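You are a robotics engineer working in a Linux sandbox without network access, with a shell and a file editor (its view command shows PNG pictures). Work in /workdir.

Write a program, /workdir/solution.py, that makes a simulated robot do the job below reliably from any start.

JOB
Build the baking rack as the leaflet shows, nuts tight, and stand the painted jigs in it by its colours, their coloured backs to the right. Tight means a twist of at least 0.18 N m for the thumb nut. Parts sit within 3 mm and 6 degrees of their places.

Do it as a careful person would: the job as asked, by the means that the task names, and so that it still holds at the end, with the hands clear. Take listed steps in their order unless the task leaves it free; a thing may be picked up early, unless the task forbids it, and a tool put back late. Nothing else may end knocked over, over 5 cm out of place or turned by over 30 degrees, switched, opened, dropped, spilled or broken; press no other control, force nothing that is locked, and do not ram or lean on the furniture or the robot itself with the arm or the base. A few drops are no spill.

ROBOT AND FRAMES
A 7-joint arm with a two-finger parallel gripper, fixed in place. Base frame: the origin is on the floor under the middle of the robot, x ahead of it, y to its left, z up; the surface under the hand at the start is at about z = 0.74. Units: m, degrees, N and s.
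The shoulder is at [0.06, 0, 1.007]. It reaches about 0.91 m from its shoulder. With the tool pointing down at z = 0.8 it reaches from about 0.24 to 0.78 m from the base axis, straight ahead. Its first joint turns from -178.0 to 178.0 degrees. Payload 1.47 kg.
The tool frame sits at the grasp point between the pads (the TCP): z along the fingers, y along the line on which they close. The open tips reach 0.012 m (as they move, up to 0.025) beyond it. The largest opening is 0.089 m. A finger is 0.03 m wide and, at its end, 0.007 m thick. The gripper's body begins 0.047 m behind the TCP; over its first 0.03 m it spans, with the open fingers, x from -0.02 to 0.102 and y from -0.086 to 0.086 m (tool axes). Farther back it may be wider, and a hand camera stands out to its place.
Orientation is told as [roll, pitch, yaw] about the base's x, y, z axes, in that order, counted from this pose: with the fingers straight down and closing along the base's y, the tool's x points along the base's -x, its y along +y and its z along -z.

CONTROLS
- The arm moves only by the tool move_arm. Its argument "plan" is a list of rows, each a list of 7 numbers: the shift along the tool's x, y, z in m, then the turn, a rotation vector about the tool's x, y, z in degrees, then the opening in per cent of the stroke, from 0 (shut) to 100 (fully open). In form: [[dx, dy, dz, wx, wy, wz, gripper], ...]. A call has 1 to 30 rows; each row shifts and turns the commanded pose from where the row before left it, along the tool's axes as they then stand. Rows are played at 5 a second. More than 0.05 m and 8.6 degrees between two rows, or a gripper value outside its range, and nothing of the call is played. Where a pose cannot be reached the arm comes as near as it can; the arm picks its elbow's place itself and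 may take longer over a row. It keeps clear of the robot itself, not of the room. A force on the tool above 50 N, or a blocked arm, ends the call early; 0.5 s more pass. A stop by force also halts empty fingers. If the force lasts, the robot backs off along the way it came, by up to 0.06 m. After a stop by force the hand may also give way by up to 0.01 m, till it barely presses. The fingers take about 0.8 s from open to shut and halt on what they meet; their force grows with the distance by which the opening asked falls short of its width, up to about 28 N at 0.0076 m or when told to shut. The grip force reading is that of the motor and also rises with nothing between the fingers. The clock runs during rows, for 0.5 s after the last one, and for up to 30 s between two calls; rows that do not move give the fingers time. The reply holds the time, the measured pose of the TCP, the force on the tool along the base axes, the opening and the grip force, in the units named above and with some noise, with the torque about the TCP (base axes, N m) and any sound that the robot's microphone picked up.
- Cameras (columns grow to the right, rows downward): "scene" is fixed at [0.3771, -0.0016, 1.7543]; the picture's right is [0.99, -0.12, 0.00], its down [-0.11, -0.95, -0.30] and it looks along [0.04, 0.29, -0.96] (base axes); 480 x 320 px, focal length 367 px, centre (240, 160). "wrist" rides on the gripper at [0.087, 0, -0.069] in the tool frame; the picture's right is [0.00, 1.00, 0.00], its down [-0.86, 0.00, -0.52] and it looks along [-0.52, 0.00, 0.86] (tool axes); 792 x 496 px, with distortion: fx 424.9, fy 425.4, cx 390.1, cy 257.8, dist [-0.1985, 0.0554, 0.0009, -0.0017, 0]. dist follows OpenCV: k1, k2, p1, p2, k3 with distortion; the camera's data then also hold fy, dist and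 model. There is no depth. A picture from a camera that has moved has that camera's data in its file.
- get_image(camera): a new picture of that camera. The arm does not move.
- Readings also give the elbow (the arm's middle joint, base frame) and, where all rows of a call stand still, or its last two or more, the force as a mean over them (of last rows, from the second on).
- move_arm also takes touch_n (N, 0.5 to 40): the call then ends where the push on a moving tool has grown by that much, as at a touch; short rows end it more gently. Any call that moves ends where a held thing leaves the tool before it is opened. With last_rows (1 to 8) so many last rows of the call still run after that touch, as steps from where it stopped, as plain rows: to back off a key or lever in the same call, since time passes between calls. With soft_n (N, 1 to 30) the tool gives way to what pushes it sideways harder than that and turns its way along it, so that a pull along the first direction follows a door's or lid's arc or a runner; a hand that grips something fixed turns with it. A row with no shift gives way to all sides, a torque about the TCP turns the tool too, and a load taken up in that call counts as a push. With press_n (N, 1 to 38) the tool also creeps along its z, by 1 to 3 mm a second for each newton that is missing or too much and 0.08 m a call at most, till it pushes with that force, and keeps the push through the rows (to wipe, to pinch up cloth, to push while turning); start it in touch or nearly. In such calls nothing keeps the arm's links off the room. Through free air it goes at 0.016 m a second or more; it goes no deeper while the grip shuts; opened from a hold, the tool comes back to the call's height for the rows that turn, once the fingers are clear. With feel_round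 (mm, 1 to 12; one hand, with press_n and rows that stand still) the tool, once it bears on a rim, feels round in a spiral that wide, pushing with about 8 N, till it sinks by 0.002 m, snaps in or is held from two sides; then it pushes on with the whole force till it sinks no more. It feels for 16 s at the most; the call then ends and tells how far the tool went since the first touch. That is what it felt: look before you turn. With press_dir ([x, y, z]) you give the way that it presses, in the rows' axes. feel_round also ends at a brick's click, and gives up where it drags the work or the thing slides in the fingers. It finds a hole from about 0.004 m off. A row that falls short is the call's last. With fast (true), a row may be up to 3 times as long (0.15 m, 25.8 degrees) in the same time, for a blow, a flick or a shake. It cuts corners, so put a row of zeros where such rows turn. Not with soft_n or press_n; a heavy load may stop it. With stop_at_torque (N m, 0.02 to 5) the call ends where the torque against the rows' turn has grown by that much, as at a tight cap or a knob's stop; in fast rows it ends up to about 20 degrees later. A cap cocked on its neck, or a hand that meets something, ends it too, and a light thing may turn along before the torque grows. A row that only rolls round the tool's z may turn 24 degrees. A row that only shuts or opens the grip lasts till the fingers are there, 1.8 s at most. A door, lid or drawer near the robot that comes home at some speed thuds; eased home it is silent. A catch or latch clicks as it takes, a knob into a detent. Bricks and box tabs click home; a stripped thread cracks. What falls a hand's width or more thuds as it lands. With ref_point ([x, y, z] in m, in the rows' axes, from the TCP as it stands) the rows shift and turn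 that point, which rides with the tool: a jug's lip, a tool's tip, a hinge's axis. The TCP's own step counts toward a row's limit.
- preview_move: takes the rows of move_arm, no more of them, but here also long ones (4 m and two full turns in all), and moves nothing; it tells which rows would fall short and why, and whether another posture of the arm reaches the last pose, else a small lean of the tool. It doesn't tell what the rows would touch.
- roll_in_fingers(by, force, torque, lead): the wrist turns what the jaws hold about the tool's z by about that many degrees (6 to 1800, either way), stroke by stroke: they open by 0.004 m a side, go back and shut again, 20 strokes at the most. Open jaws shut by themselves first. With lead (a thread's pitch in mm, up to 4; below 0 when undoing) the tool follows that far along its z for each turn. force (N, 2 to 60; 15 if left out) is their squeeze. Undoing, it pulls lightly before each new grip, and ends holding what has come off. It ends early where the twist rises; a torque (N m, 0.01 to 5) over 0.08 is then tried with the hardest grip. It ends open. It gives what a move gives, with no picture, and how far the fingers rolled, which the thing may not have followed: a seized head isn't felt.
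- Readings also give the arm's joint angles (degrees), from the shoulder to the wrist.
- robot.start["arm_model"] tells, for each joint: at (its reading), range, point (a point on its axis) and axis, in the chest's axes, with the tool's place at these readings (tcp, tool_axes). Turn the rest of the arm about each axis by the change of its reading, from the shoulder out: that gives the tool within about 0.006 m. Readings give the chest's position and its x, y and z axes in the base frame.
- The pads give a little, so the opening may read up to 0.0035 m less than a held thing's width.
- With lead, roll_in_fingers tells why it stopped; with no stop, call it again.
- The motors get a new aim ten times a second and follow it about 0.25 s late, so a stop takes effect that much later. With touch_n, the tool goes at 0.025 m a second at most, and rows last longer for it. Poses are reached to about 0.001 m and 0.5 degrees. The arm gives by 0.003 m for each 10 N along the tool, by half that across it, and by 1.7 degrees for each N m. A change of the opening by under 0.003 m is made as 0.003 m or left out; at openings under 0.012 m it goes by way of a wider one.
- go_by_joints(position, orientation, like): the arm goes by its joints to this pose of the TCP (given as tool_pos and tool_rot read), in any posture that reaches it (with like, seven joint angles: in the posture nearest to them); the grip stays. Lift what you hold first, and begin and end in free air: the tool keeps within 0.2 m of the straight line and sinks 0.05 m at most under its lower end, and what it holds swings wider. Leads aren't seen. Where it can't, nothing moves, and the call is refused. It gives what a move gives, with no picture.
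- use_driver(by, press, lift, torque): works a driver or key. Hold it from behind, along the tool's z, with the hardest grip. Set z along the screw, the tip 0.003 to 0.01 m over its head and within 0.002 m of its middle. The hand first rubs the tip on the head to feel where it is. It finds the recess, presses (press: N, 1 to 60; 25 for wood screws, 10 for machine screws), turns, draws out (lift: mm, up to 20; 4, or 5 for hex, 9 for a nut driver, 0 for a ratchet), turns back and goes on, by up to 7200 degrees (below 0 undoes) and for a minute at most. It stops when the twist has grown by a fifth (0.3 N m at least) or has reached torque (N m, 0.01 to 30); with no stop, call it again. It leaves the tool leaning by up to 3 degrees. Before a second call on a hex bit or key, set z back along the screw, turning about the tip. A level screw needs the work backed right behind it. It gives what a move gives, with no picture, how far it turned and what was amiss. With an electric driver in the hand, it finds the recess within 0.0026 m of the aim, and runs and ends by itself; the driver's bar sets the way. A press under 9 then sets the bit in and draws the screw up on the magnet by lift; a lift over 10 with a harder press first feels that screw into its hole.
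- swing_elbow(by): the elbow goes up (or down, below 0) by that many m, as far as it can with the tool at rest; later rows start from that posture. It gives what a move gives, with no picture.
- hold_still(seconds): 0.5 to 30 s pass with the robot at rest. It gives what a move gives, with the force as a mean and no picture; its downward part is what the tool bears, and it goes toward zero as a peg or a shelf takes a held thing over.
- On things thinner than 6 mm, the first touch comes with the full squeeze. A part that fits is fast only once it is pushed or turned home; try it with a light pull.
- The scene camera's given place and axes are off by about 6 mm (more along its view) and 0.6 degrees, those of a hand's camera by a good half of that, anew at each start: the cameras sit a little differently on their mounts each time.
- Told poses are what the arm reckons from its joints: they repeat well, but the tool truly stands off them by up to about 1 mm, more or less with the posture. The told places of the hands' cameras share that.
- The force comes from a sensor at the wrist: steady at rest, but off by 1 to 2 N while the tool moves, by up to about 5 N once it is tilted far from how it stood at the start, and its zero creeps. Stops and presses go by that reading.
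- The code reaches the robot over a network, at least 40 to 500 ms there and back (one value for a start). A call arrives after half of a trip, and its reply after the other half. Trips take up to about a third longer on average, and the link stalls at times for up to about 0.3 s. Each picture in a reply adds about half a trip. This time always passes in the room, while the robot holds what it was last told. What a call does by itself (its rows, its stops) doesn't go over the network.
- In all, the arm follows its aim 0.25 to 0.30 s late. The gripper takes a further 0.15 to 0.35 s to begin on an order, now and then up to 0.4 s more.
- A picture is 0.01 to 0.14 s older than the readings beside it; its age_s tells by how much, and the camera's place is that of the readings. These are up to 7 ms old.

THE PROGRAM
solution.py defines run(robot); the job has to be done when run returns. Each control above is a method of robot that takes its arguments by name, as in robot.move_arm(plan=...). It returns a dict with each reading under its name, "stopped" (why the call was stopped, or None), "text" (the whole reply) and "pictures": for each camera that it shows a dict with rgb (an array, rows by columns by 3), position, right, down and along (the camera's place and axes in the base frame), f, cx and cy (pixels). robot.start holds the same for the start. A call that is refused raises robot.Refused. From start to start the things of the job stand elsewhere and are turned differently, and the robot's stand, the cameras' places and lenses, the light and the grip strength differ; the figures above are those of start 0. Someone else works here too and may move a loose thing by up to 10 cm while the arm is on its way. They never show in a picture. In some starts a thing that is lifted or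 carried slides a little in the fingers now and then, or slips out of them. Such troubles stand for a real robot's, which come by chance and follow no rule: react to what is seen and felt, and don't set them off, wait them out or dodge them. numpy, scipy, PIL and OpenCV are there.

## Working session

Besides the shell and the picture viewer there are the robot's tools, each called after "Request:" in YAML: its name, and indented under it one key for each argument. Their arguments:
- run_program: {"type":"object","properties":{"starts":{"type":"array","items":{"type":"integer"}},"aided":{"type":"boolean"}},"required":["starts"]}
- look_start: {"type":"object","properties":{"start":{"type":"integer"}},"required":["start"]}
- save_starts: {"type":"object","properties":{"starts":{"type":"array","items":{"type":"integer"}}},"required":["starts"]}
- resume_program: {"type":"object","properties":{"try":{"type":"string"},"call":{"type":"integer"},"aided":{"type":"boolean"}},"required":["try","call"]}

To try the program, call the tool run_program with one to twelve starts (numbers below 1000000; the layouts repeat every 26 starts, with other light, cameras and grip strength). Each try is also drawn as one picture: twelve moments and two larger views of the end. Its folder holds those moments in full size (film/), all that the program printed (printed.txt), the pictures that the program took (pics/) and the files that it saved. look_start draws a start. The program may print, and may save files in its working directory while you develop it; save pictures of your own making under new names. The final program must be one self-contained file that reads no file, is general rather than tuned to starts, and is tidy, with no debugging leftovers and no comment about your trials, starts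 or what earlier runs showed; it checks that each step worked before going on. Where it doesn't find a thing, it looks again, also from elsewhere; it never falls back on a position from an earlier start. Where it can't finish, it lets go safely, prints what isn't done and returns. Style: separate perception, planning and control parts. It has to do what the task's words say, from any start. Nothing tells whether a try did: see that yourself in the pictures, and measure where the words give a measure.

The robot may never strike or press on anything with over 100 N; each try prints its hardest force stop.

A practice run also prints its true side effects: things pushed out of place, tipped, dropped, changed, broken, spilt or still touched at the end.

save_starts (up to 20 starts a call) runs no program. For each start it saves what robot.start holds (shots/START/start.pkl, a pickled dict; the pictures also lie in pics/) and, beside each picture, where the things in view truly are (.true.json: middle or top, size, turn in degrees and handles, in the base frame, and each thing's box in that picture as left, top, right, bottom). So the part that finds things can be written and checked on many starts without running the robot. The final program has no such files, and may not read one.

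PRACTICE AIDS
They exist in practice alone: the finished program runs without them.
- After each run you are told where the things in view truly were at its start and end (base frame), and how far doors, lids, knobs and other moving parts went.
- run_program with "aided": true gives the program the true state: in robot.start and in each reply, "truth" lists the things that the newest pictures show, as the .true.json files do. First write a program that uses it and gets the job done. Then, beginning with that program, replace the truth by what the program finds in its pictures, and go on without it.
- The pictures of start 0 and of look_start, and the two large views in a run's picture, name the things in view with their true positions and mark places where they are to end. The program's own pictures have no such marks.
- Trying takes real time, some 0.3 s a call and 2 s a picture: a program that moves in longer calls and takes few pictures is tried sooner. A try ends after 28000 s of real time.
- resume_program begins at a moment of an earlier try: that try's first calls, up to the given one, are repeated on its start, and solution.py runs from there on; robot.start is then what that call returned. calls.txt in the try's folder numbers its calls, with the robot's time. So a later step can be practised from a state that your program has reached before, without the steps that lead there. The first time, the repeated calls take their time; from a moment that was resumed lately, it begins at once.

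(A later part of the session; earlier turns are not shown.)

```bash
cd /workdir && cat src/00_head.py src/10_geometry.py src/20_shapes.py
```

```text
"""Builds the baking rack and stands the painted jigs in it.

Perception: a small network labels the pixels of the wrist camera's pictures, and models of the
parts are fitted to the labelled regions.
Planning: grasps, places and routes are enumerated and tried against the arm's reach and the things
that were seen.
Control: guarded moves pick each part up, seat it and check the result.

Lengths are in metres unless they are marked as millimetres; angles are in degrees. A pose is a
4 x 4 matrix.
"""

import base64
import functools
import itertools
from dataclasses import dataclass, field, replace

import cv2
import numpy as np
from scipy.spatial.transform import Rotation

# ======================================================================================
# Geometry
# ======================================================================================

MM = 1e-3
X, Y, Z = np.eye(3)
TOOL_DOWN = np.diag([-1.0, 1.0, -1.0])      # the tool's axes at roll = pitch = yaw = 0


def unit(v):
    v = np.asarray(v, float)
    return v / np.maximum(np.linalg.norm(v, axis=-1, keepdims=True), 1e-12)


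def rot(axis, degrees):
    return cv2.Rodrigues(unit(axis) * np.radians(degrees))[0]


def rotvec(R):
    return Rotation.from_matrix(R).as_rotvec()


def turn_onto(a, b):
    """The least rotation that takes the direction a to the direction b."""
    return rot(np.cross(a, b), angle_between(a, b))


def pose(R=None, p=(0, 0, 0)):
    T = np.eye(4)
    if R is not None:
        T[:3, :3] = R
    T[:3, 3] = p
    return T


def flat_pose(x, y, z, yaw):
    return pose(rot(Z, yaw), (x, y, z))


def level(T, z):
    return flat_pose(*T[:2, 3], z, heading(T[:3, 0]))


def inverse(T):
    return pose(T[:3, :3].T, -T[:3, :3].T @ T[:3, 3])


def apply(T, points):
    return np.asarray(points) @ T[:3, :3].T + T[:3, 3]


def shifted(T, offset):
    return pose(T[:3, :3], T[:3, 3] + offset)


def twist(step):
    """The small motion (shift, rotation vector) as a pose."""
    return pose(cv2.Rodrigues(np.array(step[3:6], float))[0], step[:3])


def axes_from(z, x):
    """The rotation whose z axis is z and whose x axis is as near to x as can be."""
    z = unit(z)
    y = unit(np.cross(z, x))
    return np.column_stack([np.cross(y, z), y, z])


def angle_between(a, b):
    return np.degrees(np.arccos(np.clip(unit(a) @ unit(b), -1, 1)))


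def heading(v):
    return np.degrees(np.arctan2(v[1], v[0]))


def direction(degrees):
    return np.array([np.cos(np.radians(degrees)), np.sin(np.radians(degrees)), 0.0])


def distance(a, b):
    return float(np.linalg.norm(np.asarray(a) - b))


def turn_between(A, B):
    return np.degrees(np.linalg.norm(rotvec(A[:3, :3].T @ B[:3, :3])))


def blend(A, B, share):
    turn = Rotation.from_rotvec(share * rotvec(A[:3, :3].T @ B[:3, :3])).as_matrix()
    return pose(A[:3, :3] @ turn, A[:3, 3] + share * (B[:3, 3] - A[:3, 3]))
# ======================================================================================
# Models of the things (dimensions in millimetres)
# ======================================================================================

# What a pixel can show, one bit each.
(FLOOR, TABLE, WOOD, PAPER, PLATE, HOLDER_TOP, BAR_TOP, FLANK, HOLE, STUD, BRASS, BRASS_END, KNURL,
 NUT_TOP, BELLY, EYE, WIRE, BLUE, BRONZE, PINK, GREEN, FINGER) = (1 << bit for bit in range(22))
COLOURS = {"blue": BLUE, "bronze": BRONZE, "pink": PINK, "green": GREEN}
PAINT = BLUE | BRONZE | PINK | GREEN
BRIGHT_METAL = HOLDER_TOP | BAR_TOP
GREY_METAL = PLATE | FLOOR                        # from close by, the two look alike

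PLATE_HEIGHT = 8
STUD_X = 106
BAR_HEIGHT, EAR_THICKNESS, BAR_WIDTH = 28, 10, 18
BAR_SLOTS = (-72, -36, 0, 36, 72)
HOLDER_HEIGHT = 30
HOLDER_SLOTS = tuple(itertools.product((-22, 22), (-92, -46, 0, 46, 92)))
NUT_HEIGHT, NUT_WIDTH = 15, 25
SPACER_WIDTH = 14
JIG_THICKNESS = 12
JIG_HEAD = np.array([-4.5, 0, 23]) * MM          # where a jig's head is thickest
JIG_HOOK = np.array([4, 0, -38.5]) * MM          # the lowest point of its hook
JIG_IN_SLOT = pose(rot(Y, -7), np.array([-8.5, 0, 14]) * MM)   # seen from the mouth of the slot
JIG_ENTERING = pose(rot(Y, -4), np.array([-6, 0, 14]) * MM)    # with its hook in the slot's middle


def circle(radius, z, centre=(0, 0), count=20):
    angles = np.arange(count) * 2 * np.pi / count
    return np.column_stack([centre[0] + radius * np.cos(angles),
                            centre[1] + radius * np.sin(angles), np.full(count, z)])


def rectangle(half_x, half_y, z, centre=(0, 0)):
    return np.array([[centre[0] + a * half_x, centre[1] + b * half_y, z]
                     for a, b in ((1, -1), (1, 1), (-1, 1), (-1, -1))], float)


def spread_over(quads, spacing):
    """Points all over four-cornered faces, about `spacing` apart."""
    points = []
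    for a, b, c, d in quads:
        u, v = (np.linspace(0, 1, int(max(distance(p, q), distance(r, s)) / spacing) + 2)[:, None]
                for p, q, r, s in ((a, b, d, c), (a, d, b, c)))
        near, far = a + u * (b - a), d + u * (c - d)
        points.append((near + v[:, None] * (far - near)).reshape(-1, 3))
    return np.vstack(points)


def thinned(points, spacing):
    cells = np.round(points / spacing).astype(int) @ (1, 1 << 16, 1 << 32)
    return points[np.unique(cells, return_index=True)[1]]


class Shape:
    """A surface of labelled faces. The labels in `body` together make up its silhouette."""

    def __init__(self, name, body=0):
        self.name, self.body = name, body
        self.faces, self.face_labels, self.edges = [], [], []
        self.boxes = []                           # (pose, half sizes) of its solid cores
        self.wire = np.zeros((0, 3))

    def loft(self, rings, labels):
        """Joins rings that run anticlockwise, from the bottom to the top."""
        rings = np.array(rings, float) * MM
        rows, count = len(rings) - 1, rings.shape[1]
        labels = np.broadcast_to(np.reshape(labels, (rows, -1)), (rows, count))
        onward = np.roll(rings, -1, axis=1)
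        quads = np.stack([rings[:-1], onward[:-1], onward[1:], rings[1:]], axis=2)
        normals = unit(np.cross(quads[:, :, 2] - quads[:, :, 0], quads[:, :, 3] - quads[:, :, 1]))
        self.faces += list(quads.reshape(-1, 4, 3))
        self.face_labels += list(labels.ravel())

        def side(i, j):
            return normals[i, j], labels[i, j], quads[i, j].mean(axis=0)

        for i, j in itertools.product(range(rows), range(count)):
            self.edges.append((rings[i, j], rings[i + 1, j], side(i, j), side(i, j - 1)))
            if i:
                self.edges.append((rings[i, j], onward[i, j], side(i, j), side(i - 1, j)))
        return self

    def block(self, half_x, half_y, bottom, top, top_label, side_label=0):
        self.solid((0, 0, (bottom + top) / 2), (half_x, half_y, (top - bottom) / 2))
        return self.loft([rectangle(0, 0, bottom), rectangle(half_x, half_y, bottom),
                          rectangle(half_x, half_y, top), rectangle(0, 0, top)],
                         [side_label, side_label, top_label])

    def solid(self, centre, half_sizes, turn=None):
        self.boxes.append((pose(turn, np.array(centre) * MM), np.array(half_sizes) * MM))
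        return self

    def lathe(self, profile, labels, centre=(0, 0), count=20):
        return self.loft([circle(radius, z, centre, count) for radius, z in profile], labels)

    def patch(self, rim, label, hole=False):
        """A flat outline that has `label` inside it or, if it is a hole, around it."""
        rim = np.array(rim, float) * MM
        middle = rim.mean(axis=0)
        normal = unit(np.cross(rim[1] - rim[0], rim[2] - rim[1]))
        for a, b in zip(rim, np.roll(rim, -1, axis=0)):
            toward = a + b - middle if hole else middle
            self.edges.append((a, b, (normal, label, toward), (normal, 0, toward)))
        return self

    def finish(self, spacing):
        """Samples the edges for fitting, the faces for searching and both for collision checks."""
        starts, ends = (np.array([edge[k] for edge in self.edges]) for k in (0, 1))
        normals, labels, middles = (np.array([[edge[2][k], edge[3][k]] for edge in self.edges])
                                    for k in range(3))
        counts = np.ceil(np.linalg.norm(ends - starts, axis=1) / (spacing * MM) - 1e-6).astype(int)
        index = np.repeat(np.arange(len(counts)), counts)
        shares = np.concatenate([(np.arange(n) + 0.5) / n for n in counts if n])
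        self.points = starts[index] + (ends - starts)[index] * shares[:, None]
        self.tangents = unit(ends - starts)[index]
        self.normals, self.labels = normals[index], labels[index]
        self.inward = unit(middles[index] - self.points[:, None])

        self.skin = thinned(np.vstack([spread_over(self.faces, spacing * 0.6 * MM), self.wire]), MM)

        faces, rng = np.array(self.faces), np.random.default_rng(0)
        areas = np.cross(faces[:, 2] - faces[:, 0], faces[:, 3] - faces[:, 1])
        sizes = np.cumsum(np.linalg.norm(areas, axis=1))
        index = np.searchsorted(sizes, (np.arange(100) + 0.5) / 100 * sizes[-1])
        self.marks = np.einsum("nk,nki->ni", rng.dirichlet(np.ones(4), 100), faces[index])
        self.mark_normals, self.mark_labels = unit(areas[index]), np.array(self.face_labels)[index]
        return self

    def outline(self, eye):
        """The edge samples at which a region ends, seen from `eye`.

        Gives their points, their tangents, the directions into the region and its labels."""
        facing = np.einsum("nki,ni->nk", self.normals, unit(eye - self.points))
        side = np.argmax(np.where(self.labels != 0, facing, -1), axis=1)
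        index = np.arange(len(side))
        labels, near, far = self.labels[index, side], facing[index, side], facing[index, 1 - side]
        silhouette = (near > 0) & (far <= 0)
        border = (near > 0.15) & (far > 0) & (self.labels[:, 0] != self.labels[:, 1])
        keep = (silhouette | border) & (labels != 0)
        labels = np.where(silhouette & ((labels & self.body) != 0), self.body, labels)
        along = np.diff(self.wire, axis=0)
        return (np.vstack([self.points[keep], self.wire[1:] - along / 2]),
                np.vstack([self.tangents[keep], unit(along)]),
                np.vstack([self.inward[index, side][keep], np.tile([0.6, 0.8, 0], (len(along), 1))]),
                np.concatenate([labels[keep], np.full(len(along), WIRE)]))


def make_stand():
    """x runs to the right and y to the rear, where the long studs are."""
    shape = Shape("stand").block(124.8, 62.3, 0, 7.7, GREY_METAL)
    for x, (y, top) in itertools.product((-STUD_X, STUD_X), ((36, 78), (-36, 52.2))):
        shape.lathe([(2.9, 8), (2.9, top - 1), (1.9, top), (0, top)], [STUD] * 3, (x, y), 10)
    return shape.finish(3)


def make_bar():
    shape = Shape("bar").block(118, 9.1, BAR_HEIGHT - EAR_THICKNESS, BAR_HEIGHT, BRIGHT_METAL)
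    shape.block(92.5, 9.1, 0, BAR_HEIGHT - EAR_THICKNESS, 0)
    for x in (-STUD_X, STUD_X):
        shape.patch(circle(3.45, BAR_HEIGHT, (x, 0), 12), BRIGHT_METAL, hole=True)
    for x in BAR_SLOTS:
        shape.patch(rectangle(12, 2.9, BAR_HEIGHT, (x, 0)), BRIGHT_METAL, hole=True)
    return shape.finish(3)


def make_holder():
    shape = Shape("holder").block(43.1, 110.1, 0, 30.2, BRIGHT_METAL)
    for centre in HOLDER_SLOTS:
        shape.patch(rectangle(12, 2.9, 30.2, centre), BRIGHT_METAL, hole=True)
    return shape.finish(3)


def make_peg_board():
    shape = Shape("peg board", WOOD).block(53, 114.5, 0, 12, WOOD, WOOD)
    for centre in itertools.product((-25, 25), (-84, -28, 28, 84)):
        shape.lathe([(2.5, 12), (2.5, 19), (0, 19)], [0, 0], centre, 6)
    return shape.finish(3)


def make_other_board():
    """The board of the other job; what stands on it counts as one block."""
    shape = Shape("other board", WOOD).block(64, 125.5, 0, 12, WOOD, WOOD)
    return shape.loft([rectangle(48, 108, 12), rectangle(48, 108, 55), rectangle(0, 0, 55)], [0, 0]).finish(3)


def make_leaflet():
    """Its foot lies along x, and it leans back toward y."""
    lean = rot(X, 60)
    sheet = rectangle(210, 150, 0, (0, 156)) @ lean.T
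    shape = Shape("leaflet").patch(sheet, PAPER).loft([sheet, sheet * 0 + sheet.mean(axis=0)], [0])
    shape.loft([rectangle(330, 10, 500, (0, 200)), rectangle(330, 0, 510, (0, 200))], [0])   # the wall
    return shape.solid(lean @ (0, 156, -3), (211, 156, 3), lean).finish(6)


def make_spacer(name, length):
    end = length / 2 - 0.2
    profile = [(0, -end), (3.2, -end), (7.05, -end), (7.05, end), (3.2, end), (0, end)]
    shape = Shape(name, BRASS | BRASS_END | HOLE)
    shape.length = length
    shape.solid((0, 0, 0), (6.5, 6.5, length / 2 + 1))
    return shape.lathe(profile, [HOLE, BRASS_END, BRASS, BRASS_END, HOLE]).finish(2)


def make_nut():
    profile = [(0, -7.4), (2.9, -7.4), (7, -7.4), (7, -2.1), (12.1, -2.1), (12.4, -1.5),
               (12.4, 6.8), (12.1, 7.4), (2.9, 7.4), (0, 7.4)]
    shape = Shape("nut", KNURL | NUT_TOP | HOLE)
    shape.length = NUT_HEIGHT
    shape.solid((0, 0, 2.5), (11, 11, 6))
    return shape.lathe(profile, [HOLE] + [KNURL] * 6 + [NUT_TOP, HOLE], count=24).finish(2.5)


def make_jig():
    """z runs from the hook to the nose, x from the white belly to the coloured back."""
    sections = [                                 # z, back, belly, half thickness, paint line
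        (-8.2, -4.2, -4.2, 0, -4.2), (-8.2, -2.1, -6.3, 2.1, -4.2), (-6.7, -1.3, -7.1, 2.9, -4.2),
        (-0.5, -1.4, -7, 2.8, -4.2), (0.5, -0.9, -7.5, 3, -4.2), (5, 1.8, -10.3, 4.3, -4.6),
        (10, 3.55, -12.6, 5.4, -5.3), (16, 5, -14.7, 5.9, -5.8), (22, 6.2, -15.4, 6.1, -5.9),
        (27, 7.05, -14.2, 6, -5.1), (31, 7, -11.5, 5.4, -3.5), (35, 6.6, -6.8, 4.2, -0.8),
        (38.3, 5.2, -1.3, 2.2, 2.4), (40, 3.25, 3.25, 0, 3.25)]
    rings = []
    for z, back, belly, thickness, line in sections:
        middle, half = (back + belly) / 2, (back - belly) / 2
        edge = np.arccos((line - middle) / max(half, 1e-3))
        angles = np.concatenate([np.linspace(-edge, edge, 11)[:-1],
                                 np.linspace(edge, 2 * np.pi - edge, 11)[:-1]])
        rings.append(np.column_stack([middle + half * np.cos(angles), thickness * np.sin(angles),
                                      np.full(20, z)]))
    labels = np.full((len(rings) - 1, 20), PAINT)
    labels[4:, 10:] = BELLY
    shape = Shape("jig", PAINT | BELLY | EYE).loft(rings, labels)
    shape.solid((-4, 0, 20), (10, 6, 15))
    for turn in (-90, 90):
        shape.patch(circle(3.4, 5.9, count=10) @ rot(X, turn).T + (0, 0, 28.9), EYE)
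    bend = np.radians(np.linspace(180, 360, 12))
    shape.wire = MM * np.vstack([
        np.linspace((-4.2, 0, -9), (-4.4, 0, -29.5), 10)[:-1],
        np.column_stack([4 + 8.4 * np.cos(bend), 0 * bend, -29.5 + 8.4 * np.sin(bend)]),
        np.linspace((12.4, 0, -29.5), (12.4, 0, -15), 7)[1:]])
    return shape.finish(2.5)


def fingertip(opening):
    """How far the fingers reach beyond the TCP."""
    return float(np.interp(opening, (0.02, 0.03, 0.04, 0.053, 0.07, 0.089),
                           (0.025, 0.0246, 0.0237, 0.0217, 0.018, 0.012)))


def make_open_fingers():
    """The tips of the fully opened fingers, in the tool's frame."""
    shape = Shape("fingers", FINGER)
    for side in (0, 180):
        rings = [rectangle(half, depth, y, (0, -middle)) @ (rot(Z, side) @ rot(X, -90)).T
                 for half, depth, middle, y in ((0, 0, -7, 44.4), (14.3, 17, -6.8, 44.4),
                                                (14.7, 17, -6.1, 46.6), (14.7, 17, -6.1, 52.2),
                                                (0, 0, -7, 52.2))]
        shape.loft(rings, [FINGER] * 4)
    shape.edges = [edge for edge in shape.edges if max(edge[0][2], edge[1][2]) > 0]
    return shape.finish(1.5)


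STAND, BAR, HOLDER, PEG_BOARD = make_stand(), make_bar(), make_holder(), make_peg_board()
OTHER_BOARD, LEAFLET, OPEN_FINGERS = make_other_board(), make_leaflet(), make_open_fingers()
LONG_SPACER, SHORT_SPACER = make_spacer("long spacer", 50), make_spacer("short spacer", 24)
NUT, JIG = make_nut(), make_jig()
SMALL_PARTS = (LONG_SPACER, SHORT_SPACER, NUT, JIG)


@dataclass(eq=False)
class Thing:
    shape: Shape
    pose: np.ndarray
    colour: str = ""
    views: list = field(default_factory=list)     # the pictures that show it where it now is
    quality: float = 1.0                          # of its fit to them
    handled: int = 0                              # how often the hand has moved it
    failed_picks: list = field(default_factory=list)
    tight: bool = False
    built_in: bool = False

    @property
    def name(self):
        return f"{self.colour} {self.shape.name}".strip()

    @property
    def centre(self):
        return apply(self.pose, JIG_HEAD) if self.shape is JIG else self.pose[:3, 3]

    @property
    def skin(self):
        return apply(self.pose, self.shape.skin)
```

```bash
cd /workdir && cut -c1-400 src/30_labeller.py; cat src/35_views.py
```

```text
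# ======================================================================================
# Perception: what each pixel shows
# ======================================================================================

class PixelLabeller:
    """A small U-Net. Its weights are packed in LABELLER_WEIGHTS at the end of this file."""

    WIDTHS = (8, 16, 24, 28, 28)
    HEAD, LABELS = 16, 22

    def __init__(self):
        widths = self.WIDTHS
        sizes = [("first", 27, widths[0])]
        for k in (1, 2, 3, 4):
            sizes += [(f"down{k}", 4 * widths[k - 1], widths[k]),
                      (f"encode{k}", 9 * widths[k], widths[k])]
        for k in (3, 2, 1):
            sizes += [(f"up{k}", widths[k + 1], widths[k]), (f"decode{k}", 9 * widths[k], widths[k])]
        sizes += [("spread", widths[1], 4 * self.HEAD), ("detail", widths[0], self.HEAD),
                  ("last", self.HEAD, self.LABELS)]
        data, at, self.layers = base64.b85decode("".join(LABELLER_WEIGHTS.split())), 0, {}
        for name, inputs, outputs in sizes:
            steps = np.frombuffer(data, np.int8, inputs * outputs, at).reshape(inputs, outputs)
            scale, bias = np.frombuffer(data, "<f2", 2 * outputs, at + steps.size).reshape(2, -1)
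            self.layers[name] = steps * scale.astype(np.float32), bias.astype(np.float32)
            at += steps.size + 4 * outputs

    def mix(self, x, name):
        weights, bias = self.layers[name]
        return (x.reshape(-1, x.shape[2]) @ weights + bias).reshape(*x.shape[:2], -1)

    def convolve(self, x, name):
        weights, bias = self.layers[name]
        height, width, depth = x.shape
        x = np.pad(x, ((1, 1), (1, 1), (0, 0)))
        rows = np.concatenate([x[:, k:k + width] for k in range(3)], axis=2).reshape(-1, 3 * depth)
        parts = (rows[k * width:(k + height) * width] @ part
                 for k, part in enumerate(weights.reshape(3, 3 * depth, -1)))
        return sum(parts, bias).reshape(height, width, -1)

    def block(self, x, name):
        x = np.maximum(x, 0)
        return np.maximum(x + self.convolve(x, name), 0)

    def __call__(self, rgb):
        """The two likeliest labels of each pixel (as bit numbers), and the share of the first."""
        height, width = rgb.shape[:2]
        padded = np.pad(rgb, ((0, -height % 16), (0, -width % 16), (0, 0)), "edge")
        red, green, blue = np.log(padded.astype(np.float32) + 16).transpose(2, 0, 1)
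        x = np.dstack([(red + green + blue) / 2 - 6.9, 2 * (red - blue) - 0.5,
                       3 * (2 * green - red - blue)])
        levels = [np.maximum(self.convolve(x, "first"), 0)]
        for k in (1, 2, 3, 4):
            x = levels[-1]
            x = np.concatenate([x[i::2, j::2] for i in (0, 1) for j in (0, 1)], axis=2)
            levels.append(self.block(self.mix(x, f"down{k}"), f"encode{k}"))
        x = levels[4]
        for k in (3, 2, 1):
            x = self.block(self.mix(x, f"up{k}").repeat(2, 0).repeat(2, 1) + levels[k], f"decode{k}")

        result = np.zeros((3, *padded.shape[:2]), np.uint8)
        for top in range(0, len(x), 8):
            rows = slice(2 * top, 2 * top + 16)
            band = self.mix(x[top:top + 8], "spread").reshape(8, -1, 2, 2 * self.HEAD)
            band = band.transpose(0, 2, 1, 3).reshape(16, -1, self.HEAD)
            scores = self.mix(np.maximum(band + self.mix(levels[0][rows], "detail"), 0), "last")
            first = scores.argmax(axis=2)[..., None]
            best = np.take_along_axis(scores, first, 2)
            np.put_along_axis(scores, first, -np.inf, 2)
            second = scores.argmax(axis=2)[..., None]
            share = 255 / (1 + np.exp(np.take_along_axis(scores, second, 2) - best))
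            result[:, rows] = first[..., 0], second[..., 0], share[..., 0]
        return result[:, :height, :width]


# ======================================================================================
# Perception: pictures and the fitting of models to them
# ======================================================================================

def told_tool_pose(reading):
    turn = Rotation.from_euler("xyz", reading["tool_rot"], degrees=True).as_matrix()
    return pose(turn @ TOOL_DOWN, reading["tool_pos"])


def told_camera_pose(picture):
    return pose(axes_from(picture["along"], picture["right"]), picture["position"])


class WristCamera:
    """The lens, the told place on the hand, and how far the camera truly sits off that place."""

    def __init__(self, start):
        picture = start["pictures"]["wrist"]
        self.size = np.array(picture["rgb"].shape[1::-1])
        self.focal = np.array([picture["f"], picture.get("fy", picture["f"])])
        self.centre = np.array([picture["cx"], picture["cy"]])
        self.distortion = np.array(picture.get("dist", np.zeros(5)), float)
        self.mount = inverse(told_tool_pose(start)) @ told_camera_pose(picture)
        self.correction = np.eye(4)
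        self.labeller = PixelLabeller()

    def project(self, points):
        """The pixels of points in the camera's frame, and whether they lie in the picture."""
        k1, k2, p1, p2, k3 = self.distortion
        depth = np.maximum(points[..., 2], 1e-3)
        x, y = points[..., 0] / depth, points[..., 1] / depth
        square = np.minimum(x * x + y * y, 4)
        scale = 1 + square * (k1 + square * (k2 + square * k3))
        u = (x * scale + 2 * p1 * x * y + p2 * (square + 2 * x * x)) * self.focal[0] + self.centre[0]
        v = (y * scale + p1 * (square + 2 * y * y) + 2 * p2 * x * y) * self.focal[1] + self.centre[1]
        inside = (depth > 0.03) & (u > 3) & (v > 3) & (u < self.size[0] - 4) & (v < self.size[1] - 4)
        return np.stack([u, v], axis=-1), inside

    def ray(self, pixel):
        matrix = np.array([[self.focal[0], 0, self.centre[0]], [0, self.focal[1], self.centre[1]],
                           [0, 0, 1]])
        flat = cv2.undistortPoints(np.array([[pixel]], float), matrix, self.distortion)
        return np.append(flat.ravel(), 1)


class View:
    """One labelled picture."""

    def __init__(self, camera, picture):
        self.camera = camera
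        self.told = told_camera_pose(picture)
        self.tool = self.told @ inverse(camera.mount)
        self.labels = camera.labeller(picture["rgb"])

    @property
    def pose(self):
        return self.told @ self.camera.correction

    @property
    def eye(self):
        return self.pose[:3, 3]

    def project(self, points):
        return self.camera.project(apply(inverse(self.pose), points))

    def region(self, labels):
        """Where the picture shows one of the labels."""
        return ((labels >> np.arange(32)) & 1).astype(np.uint8)[self.labels[0]]

    def label_at(self, pixels):
        column, row = np.moveaxis(np.clip(pixels + 0.5, 0, self.camera.size - 1).astype(int), -1, 0)
        return 1 << self.labels[0][row, column].astype(int)

    def belief(self, labels, pixels):
        """How likely it is that these places, between pixels too, show one of the labels."""
        pixels = np.clip(pixels, 0, self.camera.size - 1.001)
        corner = pixels.astype(int)
        part, total = pixels - corner, 0
        for i, j in itertools.product((0, 1), repeat=2):
            first, second, share = self.labels[:, corner[..., 1] + j, corner[..., 0] + i]
            value = ((labels >> first) & 1) * share + ((labels >> second) & 1) * (255 - share)
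            total = total + value * np.abs((1 - i - part[..., 0]) * (1 - j - part[..., 1]))
        return total / 255

    def unhidden(self, points, blocks=None):
        """The pixels of the points, and which of them neither a block nor a finger hides."""
        pixels, seen = self.project(points)
        seen &= self.label_at(pixels) != FINGER
        if blocks and seen.any():
            seen[seen] = ~blocks.hide(self.eye, points[seen])
        return pixels, seen


class Blocks:
    """The solid cores of some things, which hide what lies behind them."""

    def __init__(self, things):
        boxes = [(thing.pose @ place, half) for thing in things for place, half in thing.shape.boxes]
        places = np.reshape([place for place, _ in boxes], (-1, 4, 4))
        self.axes, self.centres = places[:, :3, :3], places[:, :3, 3]
        self.halves = np.reshape([half for _, half in boxes], (-1, 3)) - MM

    def hide(self, eye, points):
        rays, offsets = points - eye, self.centres - eye
        aim, ranges = unit(rays.mean(axis=0)), np.linalg.norm(offsets, axis=1)
        cone = np.arccos(np.clip(unit(rays) @ aim, -1, 1)).max()
        spans = np.linalg.norm(self.halves, axis=1) / ranges
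        near = (spans > 0.9) | (np.arccos(np.clip(unit(offsets) @ aim, -1, 1)) < cone + 1.3 * spans)
        steps = rays @ self.axes[near] + 1e-12
        middles, halves = offsets[near, None] @ self.axes[near], self.halves[near, None]
        low, high = (middles - halves) / steps, (middles + halves) / steps
        enter, leave = np.minimum(low, high).max(axis=2), np.maximum(low, high).min(axis=2)
        return ((enter < leave) & (enter < 1) & (leave > 0)).any(axis=0)


@dataclass
class Evidence:
    """How the edges in the pictures bear on a pose."""
    normal: np.ndarray = field(default_factory=lambda: np.zeros((6, 6)))    # of least squares
    pull: np.ndarray = field(default_factory=lambda: np.zeros(6))
    seen: float = 0                               # edge samples in plain view
    support: float = 0                            # those that were found, less those refuted

    def __add__(self, other):
        return Evidence(self.normal + other.normal, self.pull + other.pull, self.seen + other.seen,
                        self.support + other.support)

    @property
    def quality(self):
        return self.support / (self.seen + 5)


def gather_evidence(view, shape, place, reach, blocks=None, pivot=None):
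    """Looks for each edge of the shape up to `reach` pixels to either side of its place."""
    pivot = place[:3, 3] if pivot is None else pivot
    points, tangents, inward, labels = shape.outline(apply(inverse(place), view.eye))
    points, tangents, inward = apply(place, points), tangents @ place[:3, :3].T, inward @ place[:3, :3].T
    if shape is OPEN_FINGERS:
        pixels, seen = view.project(points)
    else:
        pixels, seen = view.unhidden(points, blocks)
    if not seen.any():
        return Evidence()
    points, pixels, labels = points[seen], pixels[seen], labels[seen]
    nudges = np.stack([tangents[seen], inward[seen], *np.tile(np.eye(3)[:, None], (1, len(points), 1))])
    moves = (view.project(points + 1e-5 * nudges)[0] - pixels) / 1e-5
    outward = unit(moves[0] @ np.array([[0, 1], [-1, 0]]))
    outward *= np.where((outward * moves[1]).sum(axis=1) > 0, -1, 1)[:, None]

    steps = np.arange(-reach - 2, reach + 3)
    line = pixels[:, None] + outward[:, None] * steps[:, None]
    belief = view.belief(labels[:, None], line)
    signal = np.where((labels == WIRE)[:, None], 3 * np.gradient(belief, axis=1), 2 * belief - 1)
    before, after = signal[:, 1:-2], signal[:, 2:-1]
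    strength = np.minimum(np.maximum(before, signal[:, :-3]), -np.minimum(after, signal[:, 3:]))
    crossing = (before > 0) & (after <= 0) & (strength > 0.2)
    if shape is not OPEN_FINGERS:
        crossing &= view.label_at(line[:, 3:]) != FINGER
    offsets = np.where(crossing, steps[1:-2] + before / np.maximum(before - after, 1e-6), 1e3)
    nearest = np.arange(len(points)), np.abs(offsets).argmin(axis=1)
    offset, strength = offsets[nearest], np.clip(strength[nearest], 0, 1) * crossing[nearest]

    slope = (moves[2:] * outward).sum(axis=2).T
    jacobian = np.hstack([slope, np.cross(points - pivot, slope)])
    weight = 0.2 * strength / (1 + (3 * offset / reach) ** 2) ** 2
    found = np.abs(offset) < np.maximum(1.3, 0.6 * MM * np.linalg.norm(slope, axis=1))
    refuted = ~found & (belief[:, reach] < 0.5) & (labels != WIRE)
    return Evidence(jacobian.T @ (jacobian * weight[:, None]), jacobian.T @ (weight * offset),
                    len(points), found.sum() - 0.5 * refuted.sum())


def trust(shift, turn, axes=np.eye(3)):
    """The weight of a belief about a pose that is good to these spreads along and about the axes."""
    spreads = np.concatenate([np.broadcast_to(shift, 3), np.radians(np.broadcast_to(turn, 3))])
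    both = np.kron(np.eye(2), axes)
    return both @ np.diag(spreads ** -2.0) @ both.T


def offset_between(place, origin):
    return np.concatenate([place[:3, 3] - origin[:3, 3], rotvec(place[:3, :3] @ origin[:3, :3].T)])


def stepped(place, step):
    return pose(twist(step)[:3, :3] @ place[:3, :3], place[:3, 3] + step[:3])


LOOSELY = trust(8 * MM, 20)
LEVEL = trust((15 * MM, 15 * MM, 1.5 * MM), (0.2, 0.2, 10))


def fit(views, shape, start, prior=LOOSELY, reaches=(8, 6, 4, 3, 3), blocks=None, riders=()):
    """The pose near `start` at which the shape's edges meet those in the views, and the evidence.

    `riders` are further shapes that move with it, each with its pose in the frame of the first."""
    place, evidence = start, Evidence()
    for reach in reaches:
        evidence = sum((gather_evidence(view, member, place @ offset, reach, blocks, place[:3, 3])
                        for view in views for member, offset in ((shape, np.eye(4)), *riders)), Evidence())
        pull = evidence.pull - prior @ offset_between(place, start)
        place = stepped(place, np.linalg.solve(evidence.normal + prior, pull))
    return place, evidence


def calibrate(camera, views, things, reaches):
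    """Finds how the camera truly sits on the hand, from the open fingers and from large things."""
    starts, size = [thing.pose for thing in things], 6 + 6 * len(things)
    mount_prior = trust(10 * MM, 0.6 if things else 0.01)
    for reach in reaches:
        normal, pull = np.zeros((size, size)), np.zeros(size)
        normal[:6, :6] = mount_prior
        pull[:6] = -mount_prior @ offset_between(camera.correction, np.eye(4))
        for view in views:
            sights = [(OPEN_FINGERS, view.tool, 0)]
            sights += [(thing.shape, thing.pose, 6 + 6 * k) for k, thing in enumerate(things)]
            for shape, place, column in sights:
                evidence = gather_evidence(view, shape, place, reach)
                axes = view.told[:3, :3]
                effect = np.zeros((6, size))      # on the thing's place as the camera sees it
                effect[:, :6] = -np.kron(np.eye(2), axes)
                effect[:3, 3:6] = -np.cross(axes.T, place[:3, 3] - view.eye).T
                if column:
                    effect[:, column:column + 6] = np.eye(6)
                share = 1 if column else 1 / len(views)
                normal += share * effect.T @ evidence.normal @ effect
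                pull += share * effect.T @ evidence.pull
        for k, (thing, start) in enumerate(zip(things, starts)):
            span = slice(6 + 6 * k, 12 + 6 * k)
            normal[span, span] += LEVEL
            pull[span] -= LEVEL @ offset_between(thing.pose, start)
        step = np.linalg.solve(normal, pull).reshape(-1, 6)
        camera.correction = stepped(camera.correction, step[0])
        for thing, own in zip(things, step[1:]):
            thing.pose = stepped(thing.pose, own)
```

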